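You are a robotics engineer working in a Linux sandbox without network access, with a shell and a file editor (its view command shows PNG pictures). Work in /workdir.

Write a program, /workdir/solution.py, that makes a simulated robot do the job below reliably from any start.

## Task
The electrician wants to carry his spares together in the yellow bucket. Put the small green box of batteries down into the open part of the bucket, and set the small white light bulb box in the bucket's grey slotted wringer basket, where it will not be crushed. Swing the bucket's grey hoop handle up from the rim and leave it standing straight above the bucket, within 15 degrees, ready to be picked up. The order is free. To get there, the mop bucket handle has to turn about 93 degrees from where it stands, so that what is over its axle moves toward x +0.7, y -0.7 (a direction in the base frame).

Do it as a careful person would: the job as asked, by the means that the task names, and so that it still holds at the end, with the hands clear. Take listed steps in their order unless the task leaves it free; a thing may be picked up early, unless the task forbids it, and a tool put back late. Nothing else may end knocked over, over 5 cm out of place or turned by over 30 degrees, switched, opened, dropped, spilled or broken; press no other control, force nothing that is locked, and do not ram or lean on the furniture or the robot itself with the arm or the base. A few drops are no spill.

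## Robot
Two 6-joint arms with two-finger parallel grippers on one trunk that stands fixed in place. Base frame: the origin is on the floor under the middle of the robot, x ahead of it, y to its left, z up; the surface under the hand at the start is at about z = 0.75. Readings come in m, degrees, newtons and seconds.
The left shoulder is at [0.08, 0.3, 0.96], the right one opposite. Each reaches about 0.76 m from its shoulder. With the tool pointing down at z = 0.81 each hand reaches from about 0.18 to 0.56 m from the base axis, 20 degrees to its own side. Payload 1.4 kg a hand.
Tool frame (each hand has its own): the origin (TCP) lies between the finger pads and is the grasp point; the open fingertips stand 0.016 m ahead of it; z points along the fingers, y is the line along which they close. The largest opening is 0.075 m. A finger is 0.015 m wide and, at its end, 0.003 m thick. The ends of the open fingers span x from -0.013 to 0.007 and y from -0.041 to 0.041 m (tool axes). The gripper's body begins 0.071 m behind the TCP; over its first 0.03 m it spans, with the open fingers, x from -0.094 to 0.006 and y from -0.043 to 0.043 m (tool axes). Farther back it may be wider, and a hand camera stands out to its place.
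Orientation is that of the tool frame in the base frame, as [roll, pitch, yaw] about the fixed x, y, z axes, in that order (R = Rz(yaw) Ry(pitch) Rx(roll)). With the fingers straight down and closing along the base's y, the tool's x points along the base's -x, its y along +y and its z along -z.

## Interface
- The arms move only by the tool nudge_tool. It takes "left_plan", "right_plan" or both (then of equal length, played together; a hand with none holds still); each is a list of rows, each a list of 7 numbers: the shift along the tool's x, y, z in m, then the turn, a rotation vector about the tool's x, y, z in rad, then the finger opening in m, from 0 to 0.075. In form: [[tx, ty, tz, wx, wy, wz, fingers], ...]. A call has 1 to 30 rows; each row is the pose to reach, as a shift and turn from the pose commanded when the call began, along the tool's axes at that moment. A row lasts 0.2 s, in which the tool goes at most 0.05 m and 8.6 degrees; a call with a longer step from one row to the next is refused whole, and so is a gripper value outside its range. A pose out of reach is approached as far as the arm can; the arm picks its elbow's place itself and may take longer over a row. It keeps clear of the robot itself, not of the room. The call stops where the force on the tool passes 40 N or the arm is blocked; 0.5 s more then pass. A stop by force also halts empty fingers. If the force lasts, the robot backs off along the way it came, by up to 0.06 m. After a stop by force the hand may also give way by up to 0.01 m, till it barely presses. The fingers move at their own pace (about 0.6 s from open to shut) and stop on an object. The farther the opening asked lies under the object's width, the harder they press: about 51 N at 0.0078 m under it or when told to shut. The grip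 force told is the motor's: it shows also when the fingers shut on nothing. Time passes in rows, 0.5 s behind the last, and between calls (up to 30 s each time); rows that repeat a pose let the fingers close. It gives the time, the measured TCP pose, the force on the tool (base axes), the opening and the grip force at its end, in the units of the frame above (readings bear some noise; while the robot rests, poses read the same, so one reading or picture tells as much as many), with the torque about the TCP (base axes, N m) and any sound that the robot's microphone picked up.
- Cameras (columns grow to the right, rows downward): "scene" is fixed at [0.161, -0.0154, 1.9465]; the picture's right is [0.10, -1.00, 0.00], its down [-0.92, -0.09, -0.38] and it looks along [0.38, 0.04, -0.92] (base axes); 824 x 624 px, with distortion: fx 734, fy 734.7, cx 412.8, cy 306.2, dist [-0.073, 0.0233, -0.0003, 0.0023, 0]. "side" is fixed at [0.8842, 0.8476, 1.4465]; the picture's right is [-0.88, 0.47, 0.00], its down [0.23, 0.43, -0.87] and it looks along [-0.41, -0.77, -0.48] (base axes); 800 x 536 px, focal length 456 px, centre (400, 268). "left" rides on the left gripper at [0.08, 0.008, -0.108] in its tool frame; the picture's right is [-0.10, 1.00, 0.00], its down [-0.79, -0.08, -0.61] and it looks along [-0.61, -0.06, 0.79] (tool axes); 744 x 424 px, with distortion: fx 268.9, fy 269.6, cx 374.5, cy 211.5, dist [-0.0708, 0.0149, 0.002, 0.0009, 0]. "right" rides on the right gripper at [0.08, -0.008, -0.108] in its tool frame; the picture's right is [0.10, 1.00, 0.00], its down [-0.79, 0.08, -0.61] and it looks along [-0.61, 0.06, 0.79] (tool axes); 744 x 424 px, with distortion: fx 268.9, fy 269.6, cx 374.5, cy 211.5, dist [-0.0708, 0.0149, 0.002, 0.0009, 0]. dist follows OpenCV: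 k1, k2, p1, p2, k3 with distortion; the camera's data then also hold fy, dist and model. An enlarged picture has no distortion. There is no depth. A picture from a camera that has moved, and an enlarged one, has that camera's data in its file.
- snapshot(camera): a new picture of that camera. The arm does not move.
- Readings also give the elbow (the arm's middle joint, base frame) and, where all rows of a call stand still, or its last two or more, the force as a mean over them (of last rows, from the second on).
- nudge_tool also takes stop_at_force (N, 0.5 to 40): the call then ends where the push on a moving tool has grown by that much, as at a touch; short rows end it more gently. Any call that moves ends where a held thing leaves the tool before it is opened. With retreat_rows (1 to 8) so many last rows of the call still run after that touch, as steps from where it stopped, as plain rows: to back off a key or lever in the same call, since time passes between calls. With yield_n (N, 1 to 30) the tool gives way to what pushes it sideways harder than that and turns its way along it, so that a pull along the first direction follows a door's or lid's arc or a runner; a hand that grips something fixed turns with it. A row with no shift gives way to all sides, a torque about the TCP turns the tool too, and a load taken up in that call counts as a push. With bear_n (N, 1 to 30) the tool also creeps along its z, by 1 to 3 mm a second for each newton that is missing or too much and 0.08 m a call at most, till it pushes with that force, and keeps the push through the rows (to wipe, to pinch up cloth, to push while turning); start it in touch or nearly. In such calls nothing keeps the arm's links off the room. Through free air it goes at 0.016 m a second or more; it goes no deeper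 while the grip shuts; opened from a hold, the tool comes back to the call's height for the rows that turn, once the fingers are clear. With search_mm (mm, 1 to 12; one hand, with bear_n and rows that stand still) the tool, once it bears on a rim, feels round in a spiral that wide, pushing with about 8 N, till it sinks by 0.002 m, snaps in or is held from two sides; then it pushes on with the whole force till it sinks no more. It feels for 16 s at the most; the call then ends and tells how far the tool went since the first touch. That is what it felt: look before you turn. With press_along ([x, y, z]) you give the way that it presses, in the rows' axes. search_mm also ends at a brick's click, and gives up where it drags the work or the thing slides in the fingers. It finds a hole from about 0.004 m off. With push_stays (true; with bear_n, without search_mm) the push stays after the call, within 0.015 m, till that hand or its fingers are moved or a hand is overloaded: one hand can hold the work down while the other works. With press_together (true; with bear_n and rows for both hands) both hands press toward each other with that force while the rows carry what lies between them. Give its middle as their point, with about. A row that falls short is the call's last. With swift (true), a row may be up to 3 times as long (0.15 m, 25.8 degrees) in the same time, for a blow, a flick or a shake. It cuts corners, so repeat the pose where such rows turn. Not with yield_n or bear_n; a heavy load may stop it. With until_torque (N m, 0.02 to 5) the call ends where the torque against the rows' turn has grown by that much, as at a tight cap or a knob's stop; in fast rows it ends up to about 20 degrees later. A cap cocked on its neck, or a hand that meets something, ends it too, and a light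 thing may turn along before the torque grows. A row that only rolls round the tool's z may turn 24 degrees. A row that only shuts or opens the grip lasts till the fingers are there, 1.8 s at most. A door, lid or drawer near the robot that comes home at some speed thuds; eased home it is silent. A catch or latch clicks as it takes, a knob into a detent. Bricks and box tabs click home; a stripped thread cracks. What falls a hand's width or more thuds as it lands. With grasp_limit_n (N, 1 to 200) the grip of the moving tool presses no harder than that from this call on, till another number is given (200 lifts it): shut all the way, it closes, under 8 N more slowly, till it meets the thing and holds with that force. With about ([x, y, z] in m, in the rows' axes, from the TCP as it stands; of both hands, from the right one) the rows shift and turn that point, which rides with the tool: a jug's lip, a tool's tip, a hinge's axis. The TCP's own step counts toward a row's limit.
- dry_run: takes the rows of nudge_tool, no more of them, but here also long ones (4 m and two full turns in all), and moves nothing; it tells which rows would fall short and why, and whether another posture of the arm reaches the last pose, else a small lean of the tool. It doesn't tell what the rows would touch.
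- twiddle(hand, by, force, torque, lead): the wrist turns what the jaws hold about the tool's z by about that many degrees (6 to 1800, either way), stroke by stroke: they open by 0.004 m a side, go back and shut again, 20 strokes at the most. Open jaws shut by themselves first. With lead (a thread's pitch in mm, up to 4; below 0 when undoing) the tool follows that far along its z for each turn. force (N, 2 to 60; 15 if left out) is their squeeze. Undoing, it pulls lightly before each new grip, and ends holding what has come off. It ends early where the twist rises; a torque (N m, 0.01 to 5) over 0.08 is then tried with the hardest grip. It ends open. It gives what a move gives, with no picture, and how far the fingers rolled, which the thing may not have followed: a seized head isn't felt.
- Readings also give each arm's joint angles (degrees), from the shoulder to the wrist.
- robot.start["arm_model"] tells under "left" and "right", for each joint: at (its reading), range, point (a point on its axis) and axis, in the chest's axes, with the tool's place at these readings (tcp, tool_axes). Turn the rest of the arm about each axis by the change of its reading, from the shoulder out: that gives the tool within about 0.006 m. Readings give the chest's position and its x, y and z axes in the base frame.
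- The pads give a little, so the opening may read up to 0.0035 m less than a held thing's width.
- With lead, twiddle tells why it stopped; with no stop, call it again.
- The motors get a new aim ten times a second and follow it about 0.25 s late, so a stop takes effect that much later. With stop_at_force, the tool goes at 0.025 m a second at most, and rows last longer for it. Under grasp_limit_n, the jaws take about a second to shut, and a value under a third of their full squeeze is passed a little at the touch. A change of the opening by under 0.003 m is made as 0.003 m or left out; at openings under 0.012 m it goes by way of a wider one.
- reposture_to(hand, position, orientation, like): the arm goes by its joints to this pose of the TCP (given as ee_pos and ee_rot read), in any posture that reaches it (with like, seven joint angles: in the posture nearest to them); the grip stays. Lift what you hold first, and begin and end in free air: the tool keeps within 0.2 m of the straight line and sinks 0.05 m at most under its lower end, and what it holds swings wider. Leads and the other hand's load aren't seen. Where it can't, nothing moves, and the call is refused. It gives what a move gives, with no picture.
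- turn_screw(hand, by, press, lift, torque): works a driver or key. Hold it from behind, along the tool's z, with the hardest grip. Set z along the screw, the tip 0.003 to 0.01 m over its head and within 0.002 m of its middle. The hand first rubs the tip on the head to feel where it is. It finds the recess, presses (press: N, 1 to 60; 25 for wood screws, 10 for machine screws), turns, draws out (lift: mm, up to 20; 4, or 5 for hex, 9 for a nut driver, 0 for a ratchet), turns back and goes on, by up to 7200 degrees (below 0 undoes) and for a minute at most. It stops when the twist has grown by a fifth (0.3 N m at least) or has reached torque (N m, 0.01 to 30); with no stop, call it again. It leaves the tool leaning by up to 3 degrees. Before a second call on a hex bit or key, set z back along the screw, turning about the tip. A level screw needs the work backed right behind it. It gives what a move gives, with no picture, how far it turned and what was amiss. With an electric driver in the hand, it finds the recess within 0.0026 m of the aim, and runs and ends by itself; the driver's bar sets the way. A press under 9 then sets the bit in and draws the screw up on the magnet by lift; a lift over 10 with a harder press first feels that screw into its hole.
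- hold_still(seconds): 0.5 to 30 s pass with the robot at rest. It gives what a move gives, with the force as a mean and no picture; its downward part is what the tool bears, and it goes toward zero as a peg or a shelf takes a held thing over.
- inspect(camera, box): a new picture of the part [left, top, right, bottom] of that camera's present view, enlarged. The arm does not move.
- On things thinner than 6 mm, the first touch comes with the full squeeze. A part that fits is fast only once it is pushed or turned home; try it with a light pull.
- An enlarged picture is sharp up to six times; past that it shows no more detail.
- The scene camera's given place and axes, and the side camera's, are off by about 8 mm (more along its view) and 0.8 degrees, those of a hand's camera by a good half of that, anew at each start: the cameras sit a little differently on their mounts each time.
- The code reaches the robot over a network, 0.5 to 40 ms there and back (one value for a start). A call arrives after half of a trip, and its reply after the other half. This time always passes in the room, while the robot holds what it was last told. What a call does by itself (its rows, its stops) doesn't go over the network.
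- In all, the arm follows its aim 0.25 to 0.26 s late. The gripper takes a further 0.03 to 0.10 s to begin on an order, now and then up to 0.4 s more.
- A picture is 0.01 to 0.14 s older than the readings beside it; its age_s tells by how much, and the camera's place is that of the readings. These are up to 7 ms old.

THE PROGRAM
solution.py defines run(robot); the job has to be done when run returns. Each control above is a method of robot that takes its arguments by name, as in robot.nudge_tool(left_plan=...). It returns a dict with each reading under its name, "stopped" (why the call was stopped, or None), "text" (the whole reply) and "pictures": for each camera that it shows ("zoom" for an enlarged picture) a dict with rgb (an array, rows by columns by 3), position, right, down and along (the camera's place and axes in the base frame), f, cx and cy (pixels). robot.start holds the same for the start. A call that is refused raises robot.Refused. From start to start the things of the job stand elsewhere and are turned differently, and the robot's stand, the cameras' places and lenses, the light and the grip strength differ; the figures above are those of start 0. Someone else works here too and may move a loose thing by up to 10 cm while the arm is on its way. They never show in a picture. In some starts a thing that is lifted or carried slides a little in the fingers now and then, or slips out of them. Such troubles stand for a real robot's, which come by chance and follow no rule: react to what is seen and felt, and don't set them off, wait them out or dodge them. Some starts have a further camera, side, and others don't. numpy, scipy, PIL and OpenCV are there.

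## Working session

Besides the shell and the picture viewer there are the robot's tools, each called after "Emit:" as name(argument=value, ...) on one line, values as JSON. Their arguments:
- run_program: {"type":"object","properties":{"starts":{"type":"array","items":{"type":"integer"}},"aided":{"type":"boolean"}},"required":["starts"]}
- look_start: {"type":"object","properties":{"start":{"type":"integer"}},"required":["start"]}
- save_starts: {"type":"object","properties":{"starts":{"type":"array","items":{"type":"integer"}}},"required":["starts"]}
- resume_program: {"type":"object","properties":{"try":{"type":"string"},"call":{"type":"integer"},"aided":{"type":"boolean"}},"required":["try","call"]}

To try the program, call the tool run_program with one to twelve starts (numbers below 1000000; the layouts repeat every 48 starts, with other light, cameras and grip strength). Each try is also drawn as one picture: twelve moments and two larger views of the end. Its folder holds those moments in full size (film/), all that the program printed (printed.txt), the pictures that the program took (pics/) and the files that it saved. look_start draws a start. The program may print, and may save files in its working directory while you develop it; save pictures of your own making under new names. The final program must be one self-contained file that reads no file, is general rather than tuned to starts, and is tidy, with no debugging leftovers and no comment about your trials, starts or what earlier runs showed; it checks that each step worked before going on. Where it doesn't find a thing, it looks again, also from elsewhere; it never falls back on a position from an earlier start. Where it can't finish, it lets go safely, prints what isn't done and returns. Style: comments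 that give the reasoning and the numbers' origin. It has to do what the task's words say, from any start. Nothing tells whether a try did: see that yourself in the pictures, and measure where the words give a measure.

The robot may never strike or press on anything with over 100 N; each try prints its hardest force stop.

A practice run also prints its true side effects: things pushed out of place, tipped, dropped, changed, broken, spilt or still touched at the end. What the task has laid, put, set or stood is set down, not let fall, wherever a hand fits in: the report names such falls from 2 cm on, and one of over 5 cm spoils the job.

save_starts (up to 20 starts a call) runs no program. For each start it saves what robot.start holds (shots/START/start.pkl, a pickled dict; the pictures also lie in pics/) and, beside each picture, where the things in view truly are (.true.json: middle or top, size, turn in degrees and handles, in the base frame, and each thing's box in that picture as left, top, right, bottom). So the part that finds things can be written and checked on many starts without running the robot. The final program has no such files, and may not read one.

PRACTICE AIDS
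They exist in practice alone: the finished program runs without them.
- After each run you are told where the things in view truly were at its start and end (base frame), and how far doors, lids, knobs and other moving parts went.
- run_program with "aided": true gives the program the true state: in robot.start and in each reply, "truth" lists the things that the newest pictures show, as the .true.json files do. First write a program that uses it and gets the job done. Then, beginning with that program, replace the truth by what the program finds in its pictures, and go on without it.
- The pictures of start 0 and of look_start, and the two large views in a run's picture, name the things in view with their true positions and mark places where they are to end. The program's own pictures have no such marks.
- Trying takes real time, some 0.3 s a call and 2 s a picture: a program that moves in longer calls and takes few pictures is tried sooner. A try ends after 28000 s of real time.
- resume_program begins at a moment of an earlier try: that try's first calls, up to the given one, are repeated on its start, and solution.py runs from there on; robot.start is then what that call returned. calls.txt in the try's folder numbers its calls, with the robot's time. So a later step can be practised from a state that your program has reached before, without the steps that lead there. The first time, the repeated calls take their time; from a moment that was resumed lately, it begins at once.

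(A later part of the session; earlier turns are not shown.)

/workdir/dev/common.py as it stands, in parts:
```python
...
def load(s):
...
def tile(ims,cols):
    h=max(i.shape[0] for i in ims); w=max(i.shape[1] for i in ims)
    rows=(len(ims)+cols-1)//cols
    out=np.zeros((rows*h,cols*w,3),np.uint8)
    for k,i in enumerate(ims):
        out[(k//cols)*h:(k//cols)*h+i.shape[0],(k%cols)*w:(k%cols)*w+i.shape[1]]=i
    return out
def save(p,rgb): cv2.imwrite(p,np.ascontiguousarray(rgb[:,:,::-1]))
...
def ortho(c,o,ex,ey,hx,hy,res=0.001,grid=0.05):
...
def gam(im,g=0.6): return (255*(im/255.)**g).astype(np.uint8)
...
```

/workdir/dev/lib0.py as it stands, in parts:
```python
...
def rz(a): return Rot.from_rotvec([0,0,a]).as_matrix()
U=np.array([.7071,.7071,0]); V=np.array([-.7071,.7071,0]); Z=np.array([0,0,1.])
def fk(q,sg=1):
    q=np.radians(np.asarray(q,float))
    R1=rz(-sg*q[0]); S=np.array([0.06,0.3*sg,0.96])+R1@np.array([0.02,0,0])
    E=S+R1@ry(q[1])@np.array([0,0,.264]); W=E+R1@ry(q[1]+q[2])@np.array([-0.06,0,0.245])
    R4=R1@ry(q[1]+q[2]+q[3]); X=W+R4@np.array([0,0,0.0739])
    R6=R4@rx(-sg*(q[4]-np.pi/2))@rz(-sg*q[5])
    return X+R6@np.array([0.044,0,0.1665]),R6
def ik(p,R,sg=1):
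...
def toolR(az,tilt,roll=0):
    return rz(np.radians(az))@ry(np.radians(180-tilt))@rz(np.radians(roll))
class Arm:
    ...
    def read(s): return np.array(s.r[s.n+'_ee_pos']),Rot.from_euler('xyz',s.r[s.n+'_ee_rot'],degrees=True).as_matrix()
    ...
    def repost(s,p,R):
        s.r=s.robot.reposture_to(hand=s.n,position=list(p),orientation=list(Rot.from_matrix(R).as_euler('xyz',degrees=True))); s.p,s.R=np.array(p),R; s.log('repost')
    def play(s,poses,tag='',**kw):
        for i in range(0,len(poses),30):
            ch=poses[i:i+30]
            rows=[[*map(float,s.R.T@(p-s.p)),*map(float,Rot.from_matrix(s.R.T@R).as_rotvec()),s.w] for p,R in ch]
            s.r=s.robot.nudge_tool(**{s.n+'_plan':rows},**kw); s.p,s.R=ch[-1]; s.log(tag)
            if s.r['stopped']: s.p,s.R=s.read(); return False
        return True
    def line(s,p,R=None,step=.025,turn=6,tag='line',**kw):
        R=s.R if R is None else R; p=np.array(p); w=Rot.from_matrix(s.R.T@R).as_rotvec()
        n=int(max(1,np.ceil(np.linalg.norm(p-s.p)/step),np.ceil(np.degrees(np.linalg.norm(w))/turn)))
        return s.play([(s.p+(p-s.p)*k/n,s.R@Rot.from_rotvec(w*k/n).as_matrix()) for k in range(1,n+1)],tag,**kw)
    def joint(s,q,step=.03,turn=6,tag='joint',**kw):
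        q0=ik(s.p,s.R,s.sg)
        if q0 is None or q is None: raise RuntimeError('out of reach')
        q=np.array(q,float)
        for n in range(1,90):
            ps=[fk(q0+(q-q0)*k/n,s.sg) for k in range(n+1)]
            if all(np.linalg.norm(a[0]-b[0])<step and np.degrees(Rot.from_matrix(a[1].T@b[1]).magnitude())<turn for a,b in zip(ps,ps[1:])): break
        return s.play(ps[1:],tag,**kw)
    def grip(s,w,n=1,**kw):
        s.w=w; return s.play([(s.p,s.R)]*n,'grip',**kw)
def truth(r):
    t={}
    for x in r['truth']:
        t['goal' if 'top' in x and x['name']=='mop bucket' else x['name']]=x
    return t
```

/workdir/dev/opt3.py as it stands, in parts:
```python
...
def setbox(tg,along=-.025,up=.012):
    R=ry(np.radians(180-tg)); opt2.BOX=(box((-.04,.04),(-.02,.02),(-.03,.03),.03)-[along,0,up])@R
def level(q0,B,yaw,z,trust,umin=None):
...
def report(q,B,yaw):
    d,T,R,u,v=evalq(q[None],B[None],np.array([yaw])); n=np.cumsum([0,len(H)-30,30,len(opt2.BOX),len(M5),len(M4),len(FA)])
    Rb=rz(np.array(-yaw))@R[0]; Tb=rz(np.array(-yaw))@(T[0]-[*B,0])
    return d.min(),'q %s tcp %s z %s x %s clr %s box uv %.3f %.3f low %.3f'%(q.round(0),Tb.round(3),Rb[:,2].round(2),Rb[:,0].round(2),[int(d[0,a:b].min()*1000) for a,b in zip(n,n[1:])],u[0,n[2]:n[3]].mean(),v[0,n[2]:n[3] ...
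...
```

```bash
cd /workdir/dev; cat > t1.py <<'E'
from common import *
import lib0, faulthandler; faulthandler.cancel_dump_traceback_later()
from lib0 import ik,toolR,rz,Z
# table edge
for s in (12,13,15,19,30,18):
    st,tr=load(s); o=np.array(tr['mop bucket']['centre']); o[2]=.75
    im=ortho(st['pictures']['scene'],o+U*.30,U,V,0.03,0.3,0.001,0).astype(float).mean((1,2))
    k=np.argmax(np.diff(cv2.GaussianBlur(im[:,None],(1,5),0)[:,0])[:150]); print(s,'edge v',round(.3-k*.001,3),end='; ')
print()
for s in range(48):
    st,tr=load(s); B=np.array(tr['mop bucket']['centre']); t=tr['battery box']; b=np.array(t['centre']); d=b-[.06,.3,0]
    az=np.degrees(np.arctan2(d[1],d[0])); dl=(t['yaw']-az+90)%180-90; best=None
    for mis in range(0,91,5):
        a=az+dl-np.sign(dl)*min(mis,abs(dl)); n=rz(np.radians(a))[:,0]; g=b-n*.022+Z*.015
        for th in range(35,80,3):
            q=ik(g,toolR(a,th))
            if q is not None and q[2]>30 and abs(q[3])<85 and abs(q[4]-90)<80 and abs(q[5])<112: best=(mis,th); break
        if best: break
    if best:
        c=g+toolR(a,th)@[.0885,.008,-.119]
    print(s,'rho %.3f d %4.0f u %.2f v %.3f'%(np.hypot(*d[:2]),dl,(b-B)@U,(b-B)@V),best,best and 'cam z %.3f v %.3f'%(c[2]-.0155,(c-B)@V),end='\n' if s%2 else ' | ')
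E
timeout 200 python3 t1.py
```

```text
12 edge v 0.266; 13 edge v 0.262; 15 edge v 0.255; 19 edge v 0.291; 30 edge v 0.17; 18 edge v 0.265; 
0 rho 0.697 d   62 u 0.39 v 0.132 (15, 74) cam z 0.727 v 0.126 | 1 rho 0.731 d  -31 u 0.39 v 0.134 (0, 71) cam z 0.735 v 0.294
2 rho 0.717 d    3 u 0.42 v 0.140 (0, 53) cam z 0.780 v 0.260 | 3 rho 0.635 d  -79 u 0.25 v 0.131 (20, 68) cam z 0.742 v 0.288
4 rho 0.710 d  -62 u 0.38 v 0.166 (20, 74) cam z 0.727 v 0.326 | 5 rho 0.653 d  -56 u 0.33 v 0.145 (0, 68) cam z 0.742 v 0.302
6 rho 0.661 d  -19 u 0.31 v 0.158 (0, 41) cam z 0.811 v 0.306 | 7 rho 0.733 d   69 u 0.41 v 0.164 (35, 77) cam z 0.720 v 0.178
8 rho 0.719 d  -27 u 0.39 v 0.165 (0, 62) cam z 0.757 v 0.321 | 9 rho 0.639 d  -67 u 0.34 v 0.166 (5, 77) cam z 0.720 v 0.317
10 rho 0.738 d  -88 u 0.45 v 0.142 (60, 71) cam z 0.735 v 0.295 | 11 rho 0.735 d   77 u 0.37 v 0.117 (45, 77) cam z 0.720 v 0.163
12 rho 0.706 d   19 u 0.41 v 0.146 (0, 53) cam z 0.780 v 0.211 | 13 rho 0.711 d   40 u 0.42 v 0.149 (0, 71) cam z 0.735 v 0.154
14 rho 0.732 d  -54 u 0.44 v 0.146 (20, 77) cam z 0.720 v 0.298 | 15 rho 0.668 d  -53 u 0.31 v 0.150 (0, 71) cam z 0.735 v 0.309
16 rho 0.633 d   56 u 0.30 v 0.133 (0, 59) cam z 0.765 v 0.114 | 17 rho 0.695 d   60 u 0.35 v 0.148 (15, 71) cam z 0.735 v 0.142
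18 rho 0.698 d  -48 u 0.30 v 0.143 (5, 68) cam z 0.742 v 0.308 | 19 rho 0.740 d   29 u 0.39 v 0.127 (0, 74) cam z 0.727 v 0.177
20 rho 0.715 d  -81 u 0.39 v 0.172 (40, 77) cam z 0.720 v 0.327 | 21 rho 0.719 d  -56 u 0.43 v 0.146 (20, 71) cam z 0.735 v 0.305
22 rho 0.662 d  -54 u 0.40 v 0.146 (0, 71) cam z 0.735 v 0.308 | 23 rho 0.724 d  -42 u 0.45 v 0.166 (5, 74) cam z 0.727 v 0.322
24 rho 0.634 d  -20 u 0.34 v 0.127 (0, 35) cam z 0.826 v 0.281 | 25 rho 0.640 d   30 u 0.34 v 0.171 (0, 38) cam z 0.819 v 0.230
26 rho 0.629 d  -88 u 0.38 v 0.168 (25, 77) cam z 0.720 v 0.317 | 27 rho 0.717 d   31 u 0.43 v 0.147 (0, 65) cam z 0.750 v 0.192
28 rho 0.724 d   74 u 0.44 v 0.162 (40, 71) cam z 0.735 v 0.178 | 29 rho 0.684 d   55 u 0.43 v 0.151 (5, 74) cam z 0.727 v 0.131
30 rho 0.637 d   15 u 0.28 v 0.116 (0, 35) cam z 0.826 v 0.214 | 31 rho 0.578 d  -43 u 0.26 v 0.129 (0, 35) cam z 0.826 v 0.290
32 rho 0.708 d  -28 u 0.41 v 0.140 (0, 59) cam z 0.765 v 0.300 | 33 rho 0.729 d  -46 u 0.34 v 0.141 (15, 71) cam z 0.735 v 0.301
34 rho 0.733 d   50 u 0.31 v 0.107 (20, 71) cam z 0.735 v 0.163 | 35 rho 0.702 d  -61 u 0.41 v 0.148 (15, 77) cam z 0.720 v 0.306
36 rho 0.735 d   67 u 0.44 v 0.141 (35, 77) cam z 0.720 v 0.165 | 37 rho 0.690 d   15 u 0.34 v 0.148 (0, 47) cam z 0.796 v 0.242
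38 rho 0.737 d  -49 u 0.43 v 0.117 (20, 74) cam z 0.727 v 0.270 | 39 rho 0.669 d   69 u 0.35 v 0.141 (15, 71) cam z 0.735 v 0.118
40 rho 0.706 d   20 u 0.35 v 0.132 (0, 53) cam z 0.780 v 0.200 | 41 rho 0.621 d   -5 u 0.37 v 0.170 (0, 35) cam z 0.826 v 0.296
42 rho 0.697 d  -33 u 0.39 v 0.141 (0, 59) cam z 0.765 v 0.307 | 43 rho 0.647 d  -42 u 0.33 v 0.146 (0, 47) cam z 0.796 v 0.315
44 rho 0.629 d    3 u 0.37 v 0.165 (0, 35) cam z 0.826 v 0.276 | 45 rho 0.659 d   35 u 0.36 v 0.163 (0, 47) cam z 0.796 v 0.188
46 rho 0.699 d  -49 u 0.37 v 0.163 (5, 71) cam z 0.735 v 0.326 | 47 rho 0.678 d   82 u 0.42 v 0.150 (30, 74) cam z 0.727 v 0.127
```

```bash
cd /workdir/dev; python3 -c "
from common import *
ims=[]
for s in (18,10,27,3):
    st,tr=load(s); o=np.array(tr['mop bucket']['centre']); o[2]=.75
    ims.append(gam(ortho(st['pictures']['scene'],o+U*.1,U,V,0.55,0.3,0.0013),.8))
save('a.png',tile(ims,2))"
```

```text
(no output)
```

View /workdir/dev/a.png

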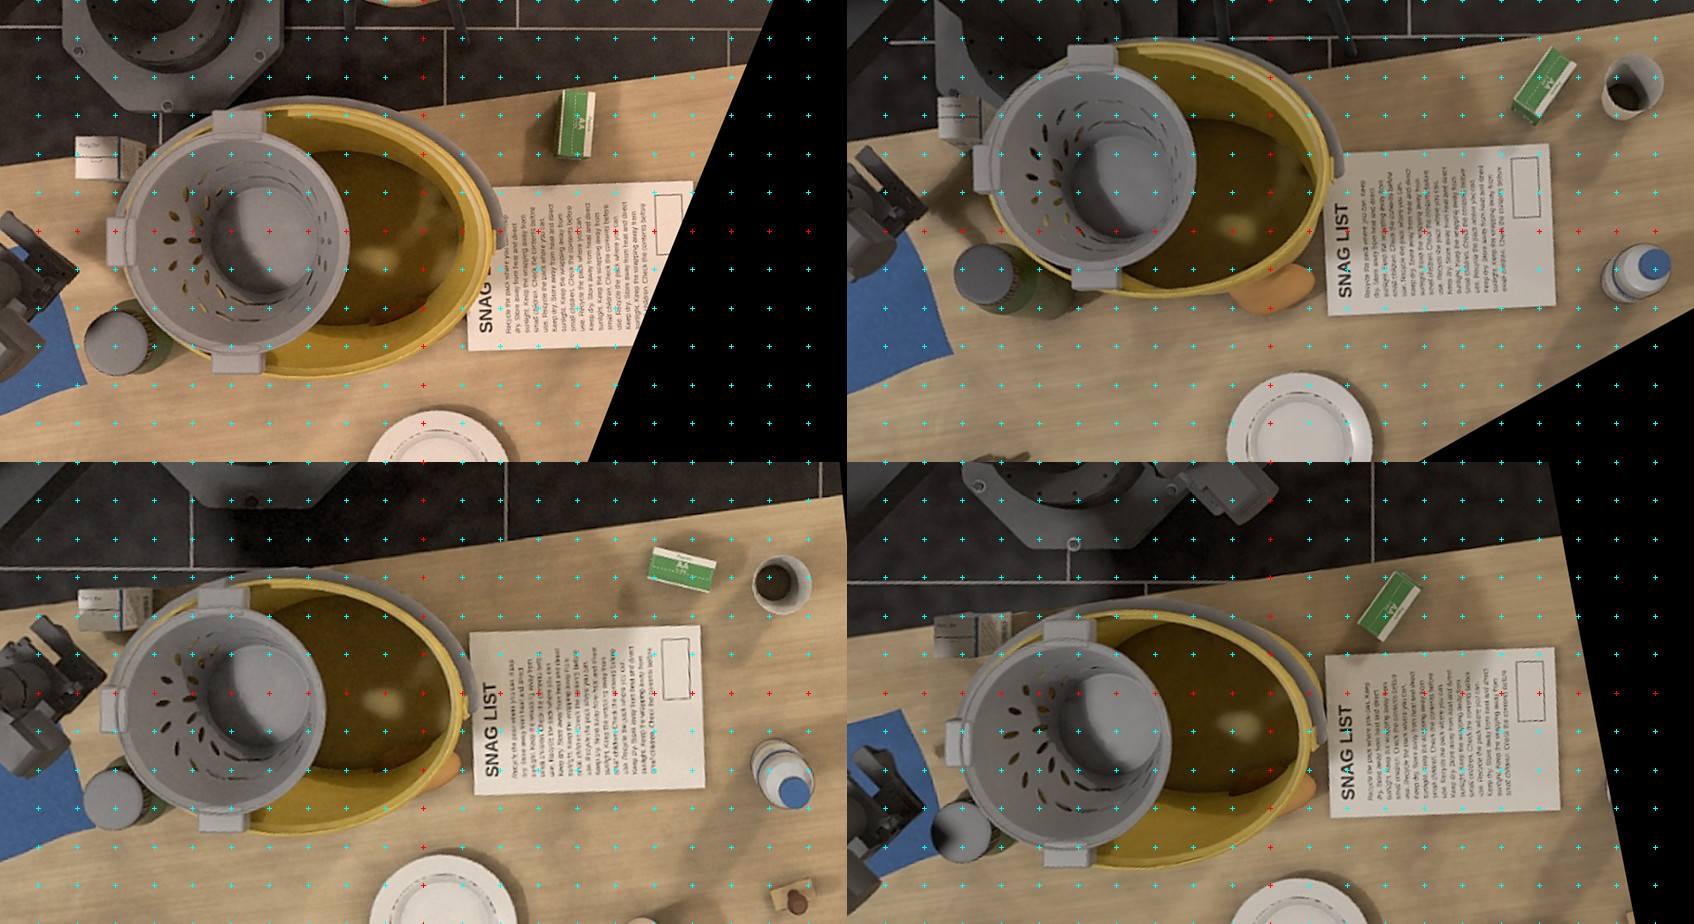

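```bash
cd /workdir/dev; cat > gen1.py <<'E'
from opt3 import *
setbox(60); B0=np.array([.6,-.024]); turn=63
yaw=np.radians(45+turn); B=B0-.065*U[:2]+.065*np.array([np.cos(yaw),np.sin(yaw)])
q=level(np.array([24,58,55,52,83,55+turn/2]),B,yaw,.83,None,.04); out=[]
for z in np.arange(.83,1.12,.02):
    q=level(q,B,yaw,z,.002,.04 if z<.84 else None); T,R,k=fk(q)
    out.append([*(rz(np.array(-yaw))@(T-[*B,0])).round(4).tolist(),*Rot.from_matrix(rz(np.array(-yaw))@R).as_quat().round(4).tolist()])
    print('#',report(q,B,yaw)[1])
print('PATH=',out[::-1])
E
OMP_NUM_THREADS=1 timeout 200 python3 gen1.py > path1.py; grep '#' path1.py | head -9
cat >> lib0.py <<'E'
def bframe(r):
    t=truth(r)['mop bucket']; return np.array(t['centre'])*[1,1,0],np.radians(t['yaw']+180)
def settle(A,p,R,n=2,tag='settle'):
    for _ in range(n):
        pm,Rm=A.read(); A.line(A.p+(p-pm),R@Rm.T@A.R,tag=tag)
def rimpose(B,yaw,psi=25,tilt=58,z=1.012):
    a,b=.182,.133; t=np.arctan(b/a*np.tan(np.radians(psi)))
    return B+rz(yaw)@[a*np.cos(t),b*np.sin(t),z],toolR(np.degrees(yaw)+psi-90,tilt)
E
cd ..; cat dev/lib0.py > solution.py; grep PATH dev/path1.py >> solution.py; cat >> solution.py <<'E'
def run(robot):
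    L=Arm(robot,'left'); B,yaw=bframe(robot.start); B0,yaw0=B,yaw
    def shot(cam,tag):
        r=robot.snapshot(camera=cam); t=truth(r); b=t.get('mop bucket'); h=t.get('mop bucket handle')
        print('SHOT',tag,b and (b['centre'],b['yaw'],b['tilt']),h and h['now']); pickle.dump((L.r,r),open(f'shot_{tag}.pkl','wb')); return r
    def swing(B,yaw,B1,yaw1):
        p,R=rimpose(B,yaw); L.w=.055
        L.joint(ik(p+Z*.06-R[:,2]*.02,R)); settle(L,p+Z*.06-R[:,2]*.02,R,1); off=L.p-L.read()[0]; shot('left','pre%d'%np.degrees(yaw))
        L.line(p+off,step=.012); settle(L,p,R,1); L.grip(0); shot('left','grip%d'%np.degrees(yaw))
        off=L.p-p; c0=B+rz(yaw)@[-.065,0,0]; c1=B1+rz(yaw1)@[-.065,0,0]
        for part in (np.linspace(0,.5,11)[1:],np.linspace(.5,1,11)[1:]):
            ps=[]
            for s in part:
                y=yaw+(yaw1-yaw)*s; pp,RR=rimpose(c0+(c1-c0)*s+rz(y)@[.065,0,0],y); ps.append((pp+off,RR))
            L.play(ps,'swing')
        r=shot('side','swung%d'%np.degrees(yaw))
        L.grip(.05); L.line(L.p+Z*.08)
    L.repost(L.p+Z*.1,L.R); L.joint([0,20,55,50,90,0])
    y1=yaw+np.radians(65); swing(B,yaw,B+rz(yaw)@[-.065,0,0]+rz(y1)@[.065,0,0],y1)
    B,yaw=bframe(shot('scene','a')); L.w=.04
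    P=[(B+rz(yaw)@x[:3],rz(yaw)@Rot.from_quat(x[3:]).as_matrix()) for x in PATH]
    L.joint(ik(*P[0])); settle(L,*P[0],1); shot('left','in0')
    for k in range(1,len(P)):
        pm,Rm=L.read(); off=(L.p-pm)*.5
        if not L.line(P[k][0]+off,P[k][1],step=.012,turn=4,tag='in%d'%k): break
        if k in (3,6,9,12,14): shot('left','in%d'%k)
    shot('side','deep'); shot('scene','deep')
    ps=[]
    for j in range(k-1,-1,-1): L.line(*P[j],step=.012,turn=4,tag='out%d'%j)
    B,yaw=bframe(shot('scene','b'))
    swing(B,yaw,B0,yaw0)
    B,yaw=bframe(shot('scene','c'))
    # hoop
    hp=lambda a,r=.143: B+rz(yaw)@[0,r*np.sin(np.radians(a)),.996+r*np.cos(np.radians(a))]
    R=toolR(np.degrees(yaw)-90+10,88,-90); p=hp(93,.151); L.w=.04
    L.joint([0,15,70,20,90,0]); L.joint(ik(p-R[:,2]*.06,R)); settle(L,p-R[:,2]*.06,R,1); shot('left','hoop0')
    off=L.p-L.read()[0]; L.line(p+off,step=.01); settle(L,p,R,1); shot('left','hoop1'); L.grip(0,grasp_limit_n=15); shot('side','hoop1')
    off=L.p-p
    for a0 in (93,62,31):
        L.play([(B*0+hp(a)+off-R[:,2]*.008,R) for a in np.linspace(a0,a0-31,9)[1:]],'hoop'); shot('side','hoop%d'%a0)
    L.grip(.04); L.line(L.p-R[:,2]*.08); shot('left','end'); shot('scene','end')
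E
```

```text
# q [24. 59. 54. 65. 73. 82.] tcp [0.045 0.046 0.83 ] z [-0.23  0.18 -0.96] x [-0.61  0.74  0.29] clr [10, 12, 22, 13, 11, 25] box uv 0.040 0.050 low 0.756
# q [23. 58. 54. 67. 70. 84.] tcp [0.041 0.051 0.85 ] z [-0.27  0.21 -0.94] x [-0.63  0.71  0.33] clr [13, 15, 20, 14, 15, 35] box uv 0.035 0.055 low 0.777
# q [23. 56. 53. 71. 68. 82.] tcp [0.044 0.057 0.87 ] z [-0.28  0.24 -0.93] x [-0.61  0.71  0.36] clr [12, 13, 14, 14, 27, 48] box uv 0.037 0.063 low 0.799
# q [23. 55. 52. 73. 67. 78.] tcp [0.048 0.059 0.89 ] z [-0.3   0.25 -0.92] x [-0.55  0.75  0.38] clr [10, 12, 12, 14, 42, 63] box uv 0.041 0.064 low 0.818
# q [22. 52. 51. 73. 67. 69.] tcp [0.055 0.057 0.91 ] z [-0.32  0.21 -0.92] x [-0.42  0.84  0.34] clr [10, 12, 11, 21, 64, 82] box uv 0.046 0.061 low 0.836
# q [22. 49. 52. 70. 68. 50.] tcp [0.061 0.049 0.93 ] z [-0.39  0.12 -0.91] x [-0.11  0.98  0.18] clr [14, 18, 14, 40, 90, 105] box uv 0.050 0.051 low 0.853
# q [21. 45. 53. 69. 67. 45.] tcp [0.067 0.049 0.95 ] z [-0.42  0.1  -0.9 ] x [-0.03  0.99  0.12] clr [13, 34, 14, 63, 112, 124] box uv 0.055 0.050 low 0.872
# q [22. 42. 54. 68. 71. 42.] tcp [0.073 0.043 0.97 ] z [-0.42  0.01 -0.91] x [0.01 1.   0.01] clr [16, 46, 19, 88, 138, 147] box uv 0.062 0.041 low 0.891
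# q [19. 42. 48. 65. 79. 38.] tcp [ 0.084 -0.013  0.99 ] z [-0.41 -0.21 -0.89] x [-0.01  0.97 -0.22] clr [26, 34, 28, 117, 160, 166] box uv 0.073 -0.020 low 0.912
```

Emit:
run_program(starts=[0], aided=true)

```text
start 0: the program crashed; ended at 57 s after 62 calls; force stops 0; side effects: mop bucket was pushed out of place; mop bucket is still touched; mop bucket/bail is still touched; picture: runs/010_start0/film.png
truly, at the start (base frame, m): battery box middle [0.756, 0.342, 0.78], turned 65.0 degrees; mop bucket middle [0.577, -0.024, 0.895], turned -135.0 degrees; bulb box middle [0.314, -0.151, 0.8], turned 45.0 degrees; mop bucket top [0.531, -0.07, 0.907], turned -135.0 degrees; mop bucket handle middle [0.512, 0.042, 0.991], turned to 93.0 degrees (shut 93.0, open -93.0); checked napkin middle [0.349, -0.435, 0.75], its own corners [[0.402, -0.568, 0.751], [0.481, -0.388, 0.751], [0.3, -0.307, 0.751], [0.221, -0.488, 0.751]], 100% lying open; tea flask middle [0.509, -0.244, 0.862], turned 53.0 degrees; flask cap middle [0.509, -0.244, 0.966], turned 53.0 degrees; mug middle [0.62, -0.496, 0.796], turned 83.0 degrees
truly, at the end (base frame, m): battery box middle [0.756, 0.342, 0.78], turned 65.0 degrees; mop bucket middle [0.513, -0.008, 0.895], turned -71.0 degrees; bulb box middle [0.314, -0.151, 0.8], turned 45.0 degrees; mop bucket top [0.534, -0.07, 0.907], turned -71.0 degrees; mop bucket handle middle [0.425, -0.039, 0.991], turned to 92.8 degrees (shut 93.0, open -93.0); checked napkin middle [0.349, -0.435, 0.75], its own corners [[0.402, -0.568, 0.751], [0.481, -0.388, 0.751], [0.3, -0.307, 0.751], [0.221, -0.488, 0.751]], 100% lying open; tea flask middle [0.509, -0.244, 0.862], turned 53.0 degrees; flask cap middle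 [0.509, -0.244, 0.966], turned 53.0 degrees; seeded roll middle [0.583, 0.115, 0.775]; mug middle [0.62, -0.496, 0.796], turned 83.0 degrees
truly, parts that move: mop bucket handle turns from 93 (shut) to -93 (open) degrees: 93 at the start, 92.8 to 93 on the way, 92.8 at the end
rot [-0.1  1.1 -0.3] F [0.2, 0.0, -2.2] w 0.04 0.1 q [20.1 26.7 57.8 66.6 85.8 43.1]  
out1 t 48.9 p [0.4816 0.1099 1.0762] err [  2.3  -2.1 -13.8] rot [ 0.   0.8 -0.5] F [-0.8, -0.8, -2.0] w 0.04 0.0 q [19.5 25.  56.1 67.5 86.9 42.5]  
out0 t 49.9 p [0.4824 0.113  1.0975] err [  0.1  -0.4 -12.5] rot [ 0.1  0.8 -0.2] F [6.6, -3.5, 4.1] w 0.04 0.1 q [19.4 23.  55.1 67.  87.7 42.6]  
SHOT b ([0.524, -0.002, 0.895], -66.0, 0) 93.0
joint t 52.2 p [0.4211 0.1232 1.0624] err [ 17.5  -1.9 -20.2] rot [-16.2  11.7  -4.8] F [1.3, -0.3, 2.5] w 0.0551 0.1 q [ 35.5  24.7  57.4  87.7 127.1  77.6]  {'left hand out of reach, approached as far as the arm can': 'row 9 (row 9: joint 4 at its end (1 is at the shoulder); short by 0.005 m and 5.0 degrees)'}
settle t 53.0 p [0.4185 0.1247 1.0581] err [ 32.4  -2.4 -44.7] rot [-29.7  22.4  -9. ] F [2.3, -1.1, 1.8] w 0.0551 0.1 q [ 36.8  24.5  59.4  87.6 130.1  79.1]  {'left hand out of reach, approached as far as the arm can': 'row 1 (row 1: joint 4 at its end (1 is at the shoulder); short by 0.004 m and 2.0 degrees)'}
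SHOT pre114 ([0.524, -0.002, 0.895], -66.0, 0) 93.0
line t 54.5 p [0.3975 0.1181 1.0128] err [ 15.1 -22.2 -43.9] rot [-29.3  23.   -8.7] F [4.3, -3.5, 3.6] w 0.0551 0.2 q [ 39.5  20.   76.2  78.4 130.4  82.7]  
settle t 55.6 p [0.4135 0.1304 1.0038] err [ 13.9 -29.7 -52.1] rot [-29.9  21.8  -9.1] F [-0.2, 3.0, 1.0] w 0.0551 0.1 q [ 43.1  24.2  79.   79.8 148.   95.1]  
grip t 57.0 p [0.4132 0.1328 1.0034] err [ 13.6 -27.3 -52.5] rot [-29.   22.   -8.9] F [3.0, -2.1, 2.8] w 0.0303 51.3 q [ 43.1  24.3  79.3  80.  148.6  94.9]  
SHOT grip114 ([0.513, -0.008, 0.895], -71.0, 0) 92.8
Traceback (most recent call last):
  File "solution.py", line 101, in run
    swing(B,yaw,B0,yaw0)
    ~~~~~^^^^^^^^^^^^^^^
  File "solution.py", line 85, in swing
    L.play(ps,'swing')
    ~~~~~~^^^^^^^^^^^^
  File "solution.py", line 40, in play
    s.r=s.robot.nudge_tool(**{s.n+'_plan':rows},**kw); s.p,s.R=ch[-1]; s.log(tag)
        ~~~~~~~~~~~~~~~~~~^^^^^^^^^^^^^^^^^^^^^^^^^^^
Refused: row 1 steps farther than a row can; nothing moved
```

```bash
cd /workdir; sed -e 's/ w 0\.[0-9]* / /' runs/010_start0/printed.txt | head -40 | cut -c1-175
```

```text
repost t 1.0 p [0.3968 0.3029 0.9807] err [-0.1  0.3 -4.6] rot [-0.   0.6  0. ] F [1.2, 0.8, -0.9] 0.1 q [-0.3 24.9 74.  81.5 90.4 -0.3]  
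joint t 3.5 p [0.5636 0.2982 1.1476] err [ 0.5 -1.8 -7.9] rot [-0.   1.2  0.3] F [4.3, 1.0, 3.5] 0.1 q [ 0.3 20.6 55.2 50.4 90.5  0.3]  
joint t 5.7 p [0.6497 0.1374 1.0868] err [-2.8  3.4  4.2] rot [-0.1 -0.1  0.5] F [-11.9, 2.5, -5.9] 0.1 q [14.4 42.4 38.9 40.6 85.7 -2.6]  
settle t 6.3 p [0.6532 0.1337 1.0807] err [-2.2  3.2  2.3] rot [-0.1  0.1  0.5] F [-13.0, 3.2, -6.7] 0.1 q [14.6 43.9 37.5 40.8 85.3 -2.8]  
SHOT pre45 ([0.577, -0.024, 0.895], -135.0, 0) 93.0
line t 8.1 p [0.6693 0.1279 1.0206] err [-1.4  2.9 10.9] rot [-0.4 -0.9  0.4] F [6.7, -1.6, 3.1] 0.1 q [14.8 43.  53.9 24.3 85.4 -2.7]  
settle t 8.8 p [0.6692 0.1275 1.0118] err [-0.6  2.3 10.7] rot [-0.4 -0.8  0.2] F [4.2, -0.3, 2.3] 0.1 q [14.8 43.8 54.  24.4 85.5 -2.9]  
grip t 9.9 p [0.6678 0.1233 1.0078] err [-2.  -1.9  6.7] rot [-1.  -0.2 -0.8] F [-3.6, 1.5, 0.2] 50.7 q [14.9 44.1 54.  24.5 84.2 -2.8]  
SHOT grip45 ([0.578, -0.023, 0.895], -135.0, 0) 93.0
swing t 12.4 p [0.5507 0.1478 1.0095] err [  8.8 -20.2   8.4] rot [-5.3 -2.5 -3.2] F [8.3, -3.6, 1.6] 50.9 q [ 23.4  15.9  97.3  10.7 115.   22.4]  
swing t 14.9 p [0.4252 0.1201 1.0169] err [ 14.3 -15.3  15.8] rot [-5.8 -6.1  0.3] F [-0.7, 3.5, 0.3] 50.8 q [ 43.   18.   85.2  65.7 147.9  86.9]  
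SHOT swung45 ([0.536, -0.014, 0.895], -63.0, 0) 93.0
grip t 16.0 p [0.4139 0.1326 1.0118] err [ 3.  -2.8 10.7] rot [-1.  -2.4 -0. ] F [-1.5, 0.0, 2.4] 0.0 q [ 43.1  18.6  85.6  70.2 148.8  86.2]  
line t 17.3 p [0.4106 0.137  1.0775] err [-0.3  1.6 -3.6] rot [ 0.3 -0.8 -0.2] F [-2.8, 4.2, -3.6] 0.0 q [ 42.9  20.9  67.2  87.8 148.7  85.5]  {'left hand out of reach, appro
SHOT a ([0.524, -0.002, 0.895], -66.0, 0) 93.0
joint t 20.0 p [0.4808 0.1141 1.0996] err [ -1.5   0.7 -10.4] rot [ 0.5  0.6 -0.2] F [-4.8, -0.2, -4.5] 0.0 q [19.5 22.6 55.2 67.3 88.2 42.5]  
settle t 20.7 p [0.4825 0.1141 1.1195] err [-1.4  1.3 -0.9] rot [ 0.  -0.8 -0.3] F [-6.4, 2.1, -4.7] 0.1 q [19.3 23.2 50.3 69.4 87.9 42.5]  
SHOT in0 ([0.524, -0.002, 0.895], -66.0, 0) 93.0
in1 t 21.9 p [0.4795 0.1132 1.0882] err [-0.5  1.9 -2.3] rot [-0.  -0.6 -0.1] F [-4.9, 1.2, -2.7] 0.0 q [19.4 23.7 55.5 68.  87.4 42.5]  
in2 t 22.8 p [0.4817 0.106  1.0721] err [1.3 3.6 1. ] rot [ 0.  -1.1 -0. ] F [3.6, 0.0, 3.4] 0.0 q [19.8 25.8 55.6 67.8 86.6 42.7]  
in3 t 23.7 p [0.4812 0.1021 1.051 ] err [0.7 5.1 1.5] rot [ 0.2 -0.8  0.1] F [3.5, -0.7, 3.9] 0.0 q [20.  27.2 57.8 66.9 86.  43.6]  
SHOT in3 ([0.524, -0.002, 0.895], -66.0, 0) 93.0
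in4 t 24.6 p [0.486  0.0975 1.0289] err [ 0.5  5.  -0.4] rot [ 0.1 -0.9  0.1] F [1.2, 1.3, 2.6] 0.0 q [20.2 28.8 60.3 64.2 85.7 44. ]  
in5 t 25.5 p [0.4914 0.0888 1.0093] err [-0.2  4.1 -0.9] rot [ 0.2 -0.6 -0.1] F [-3.7, 2.0, -1.2] 0.0 q [20.8 31.4 60.6 62.4 85.2 44.2]  
in6 t 26.4 p [0.5013 0.0779 0.9924] err [-0.1  0.1  2. ] rot [ 0.3 -0.8 -0.1] F [-1.1, -0.5, 1.9] 0.0 q [20.6 33.  62.9 57.3 82.3 44.1]  
SHOT in6 ([0.524, -0.002, 0.895], -66.0, 0) 93.0
in7 t 27.9 p [0.4582 0.0486 0.9677] err [ 3.2  1.2 -1.3] rot [-0.1 -1.3 -0.3] F [-3.0, 1.9, -0.3] 0.1 q [22.5 33.7 68.  59.2 73.2 48.3]  
in8 t 28.8 p [0.4516 0.04   0.9485] err [ 1.3  1.6 -2.2] rot [ 0.2 -1.2 -0.5] F [-4.7, 1.4, -0.2] 0.1 q [22.4 36.6 68.6 59.3 69.4 51.9]  
in9 t 29.7 p [0.4528 0.0341 0.9262] err [-0.8  1.5 -4.9] rot [ 0.  -0.3 -0.3] F [-4.7, 1.7, -1.2] 0.1 q [22.7 40.3 67.8 59.6 69.3 57. ]  
SHOT in9 ([0.524, -0.002, 0.895], -66.0, 0) 93.0
in10 t 31.4 p [0.4528 0.0247 0.9098] err [ 2.9  1.  -2.6] rot [ 0.1 -1.  -0.1] F [-4.4, 1.1, 0.6] 0.0 q [22.9 44.2 65.6 63.7 68.5 76.2]  
in11 t 32.5 p [0.4511 0.0184 0.89  ] err [ 2.2  1.1 -1.3] rot [ 0.  -0.8 -0.1] F [1.3, 0.6, 0.8] 0.1 q [23.4 46.2 67.  62.8 67.9 85.5]  
in12 t 33.4 p [0.4532 0.0165 0.8693] err [ 0.4  2.7 -1.4] rot [-0.3 -0.1 -0.4] F [-4.6, 1.9, -0.3] 0.1 q [23.6 48.5 67.4 61.3 68.3 88.9]  
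SHOT in12 ([0.524, -0.002, 0.895], -66.0, 0) 93.0
in13 t 34.3 p [0.4618 0.0138 0.8489] err [ 0.8  0.7 -1.8] rot [-0.7 -0.2 -0.3] F [-9.0, 4.1, -0.3] 0.1 q [24.  50.8 67.5 57.8 70.1 90.5]  
in14 t 35.2 p [0.4653 0.0182 0.8324] err [ 2.1 -1.8  1.5] rot [-0.8 -0.5  0.2] F [0.8, 1.2, 1.9] 0.0 q [24.2 52.2 67.6 56.3 72.8 89.2]  
SHOT in14 ([0.524, -0.002, 0.895], -66.0, 0) 93.0
SHOT deep ([0.524, -0.002, 0.895], -66.0, 0) 93.0
SHOT deep ([0.524, -0.002, 0.895], -66.0, 0) 93.0
out13 t 36.2 p [0.4605 0.0162 0.8345] err [ -0.7   1.7 -15.5] rot [ 0.8  0.2 -0.4] F [5.3, -2.0, -2.0] 0.0 q [24.2 52.  68.1 56.9 71.3 90.4]  
```

```bash
cd /workdir; ls -lt --time-style=full-iso runs/010_start0/ runs/009_start41 | awk '{print $7,$9}' | cut -c1-8,19- | tr '\n' ';'; cd dev; python3 -c "
from common import *
g=lambda t,c:pickle.load(open(f'../runs/010_start0/shot_{t}.pkl','rb'))[1]['pictures'][c]['rgb']
fs=sorted(glob.glob('../runs/010_start0/pics/*side.png'))
ims=[cv2.resize(gam(g(t,'left'),.7),None,fx=.75,fy=.75,interpolation=cv2.INTER_AREA) for t in ('pre45','in0','in3','in6','in9','in14')]
a=tile(ims,3)
b=[cv2.resize(gam(x,.7),(558,420),interpolation=cv2.INTER_CUBIC) for x in (cv2.imread(fs[1])[150:390,200:520,::-1],cv2.imread(fs[2])[150:390,200:520,::-1],g('deep','scene')[180:500,240:660])]
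save('a.png',np.vstack([a,np.hstack(b)]))"
```

```text
 ; ;18:41:41 film;18:40:14 printed.txt;18:40:13 shot_grip114.pkl;18:40:13 pics;18:39:56 shot_pre114.pkl;18:39:49 shot_b.pkl;18:39:18 shot_deep.pkl;18:39:17 shot_in14.pkl;18:39:13 shot_in12.pkl;18:39:04 shot_in9.pkl;18:38:56 shot_in6.pkl;18:38:51 shot_in3.pkl;18:38:44 shot_in0.pkl;18:38:24 shot_a.pkl;18:37:38 shot_swung45.pkl;18:36:25 shot_grip45.pkl;18:36:10 shot_pre45.pkl;18:35:54 solution.py;00:00:00 calls.txt;00:00:00 film.png; ; ; ;18:23:07 film;18:22:49 pics;18:22:48 printed.txt;18:20:57 solution.py;00:00:00 calls.txt;00:00:00 film.png;
```

View /workdir/dev/a.png

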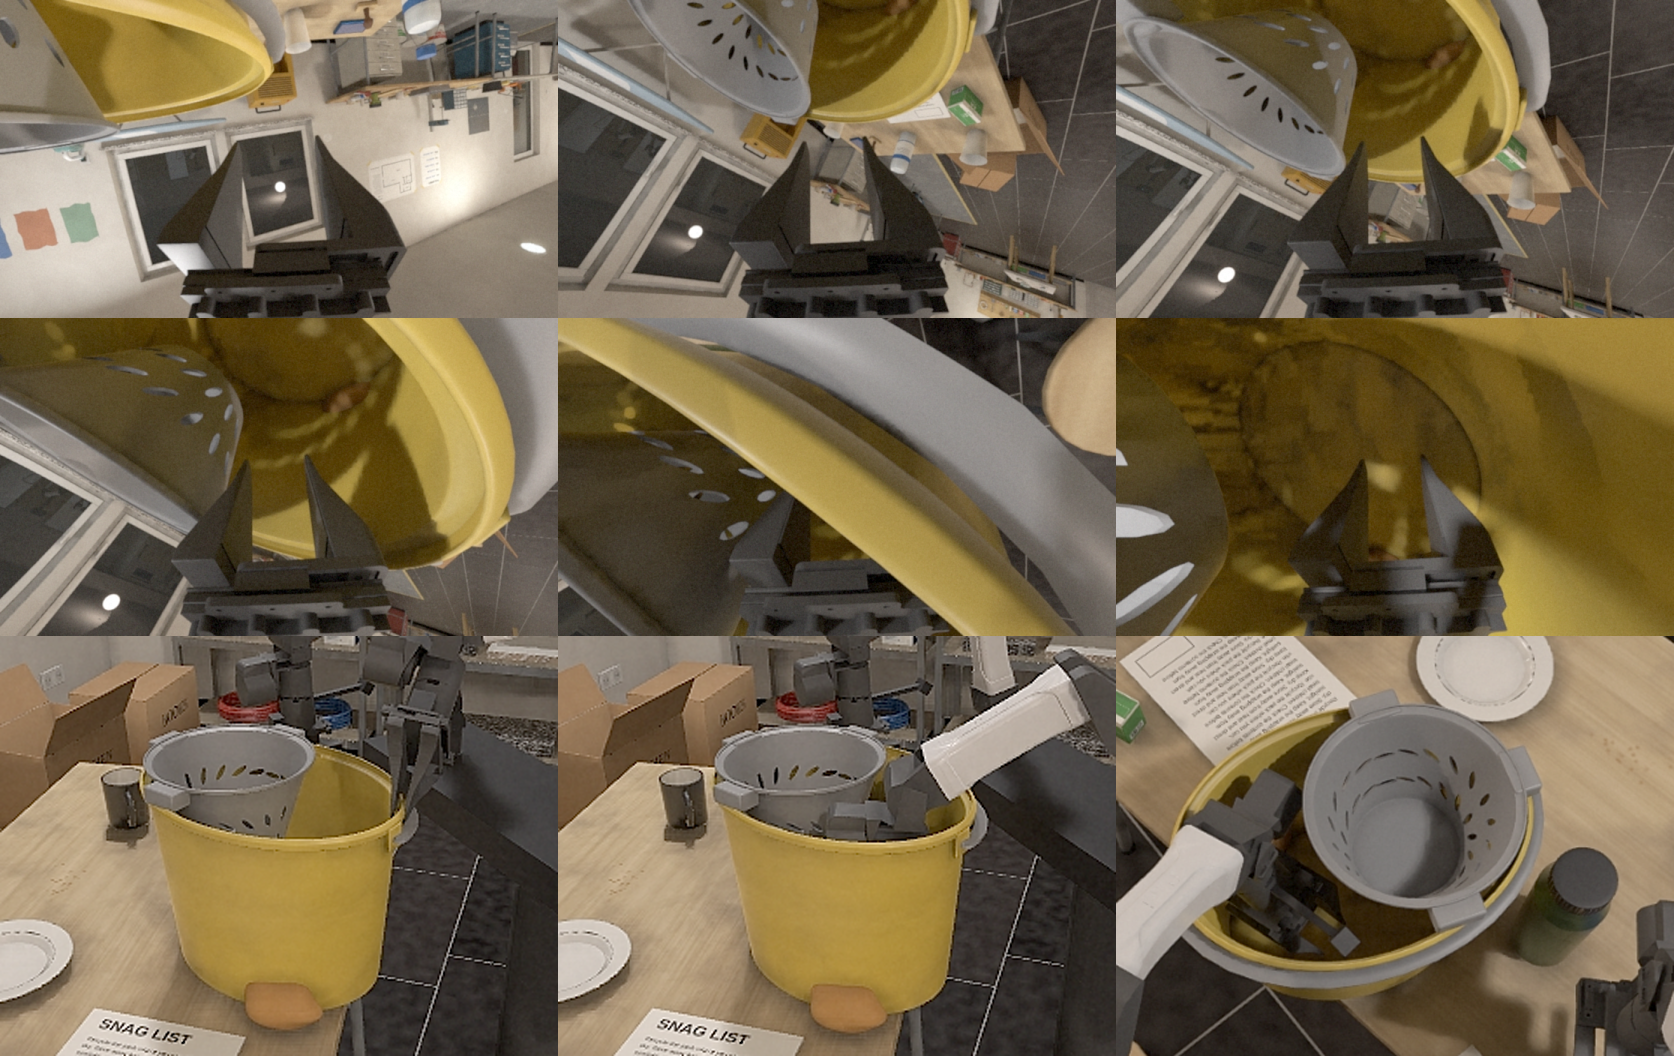

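```bash
cd /workdir/dev; cat > t2.py <<'E'
from common import *
g=lambda t,c:pickle.load(open(f'../runs/010_start0/shot_{t}.pkl','rb'))[1]['pictures'][c]['rgb']
def sc(rgb):
    f=cv2.GaussianBlur(rgb.astype(np.float32),(0,0),1.0); r,gr,b=f[...,0],f[...,1],f[...,2]
    return (np.minimum(r,gr)-b-0.5*np.abs(gr-.8*r))/(r+gr+10)
ims=[g('in3','left'),g('in0','left')]+[load(s)[0]['pictures']['scene']['rgb'][100:524,40:784] for s in (30,11)]
out=[cv2.resize(cv2.applyColorMap((sc(i)*600).clip(0,255).astype(np.uint8),cv2.COLORMAP_JET)[:,:,::-1],None,fx=.7,fy=.7,interpolation=cv2.INTER_AREA) for i in ims]
save('a.png',tile(out,2))
E
python3 t2.py
```

```text
(no output)
```

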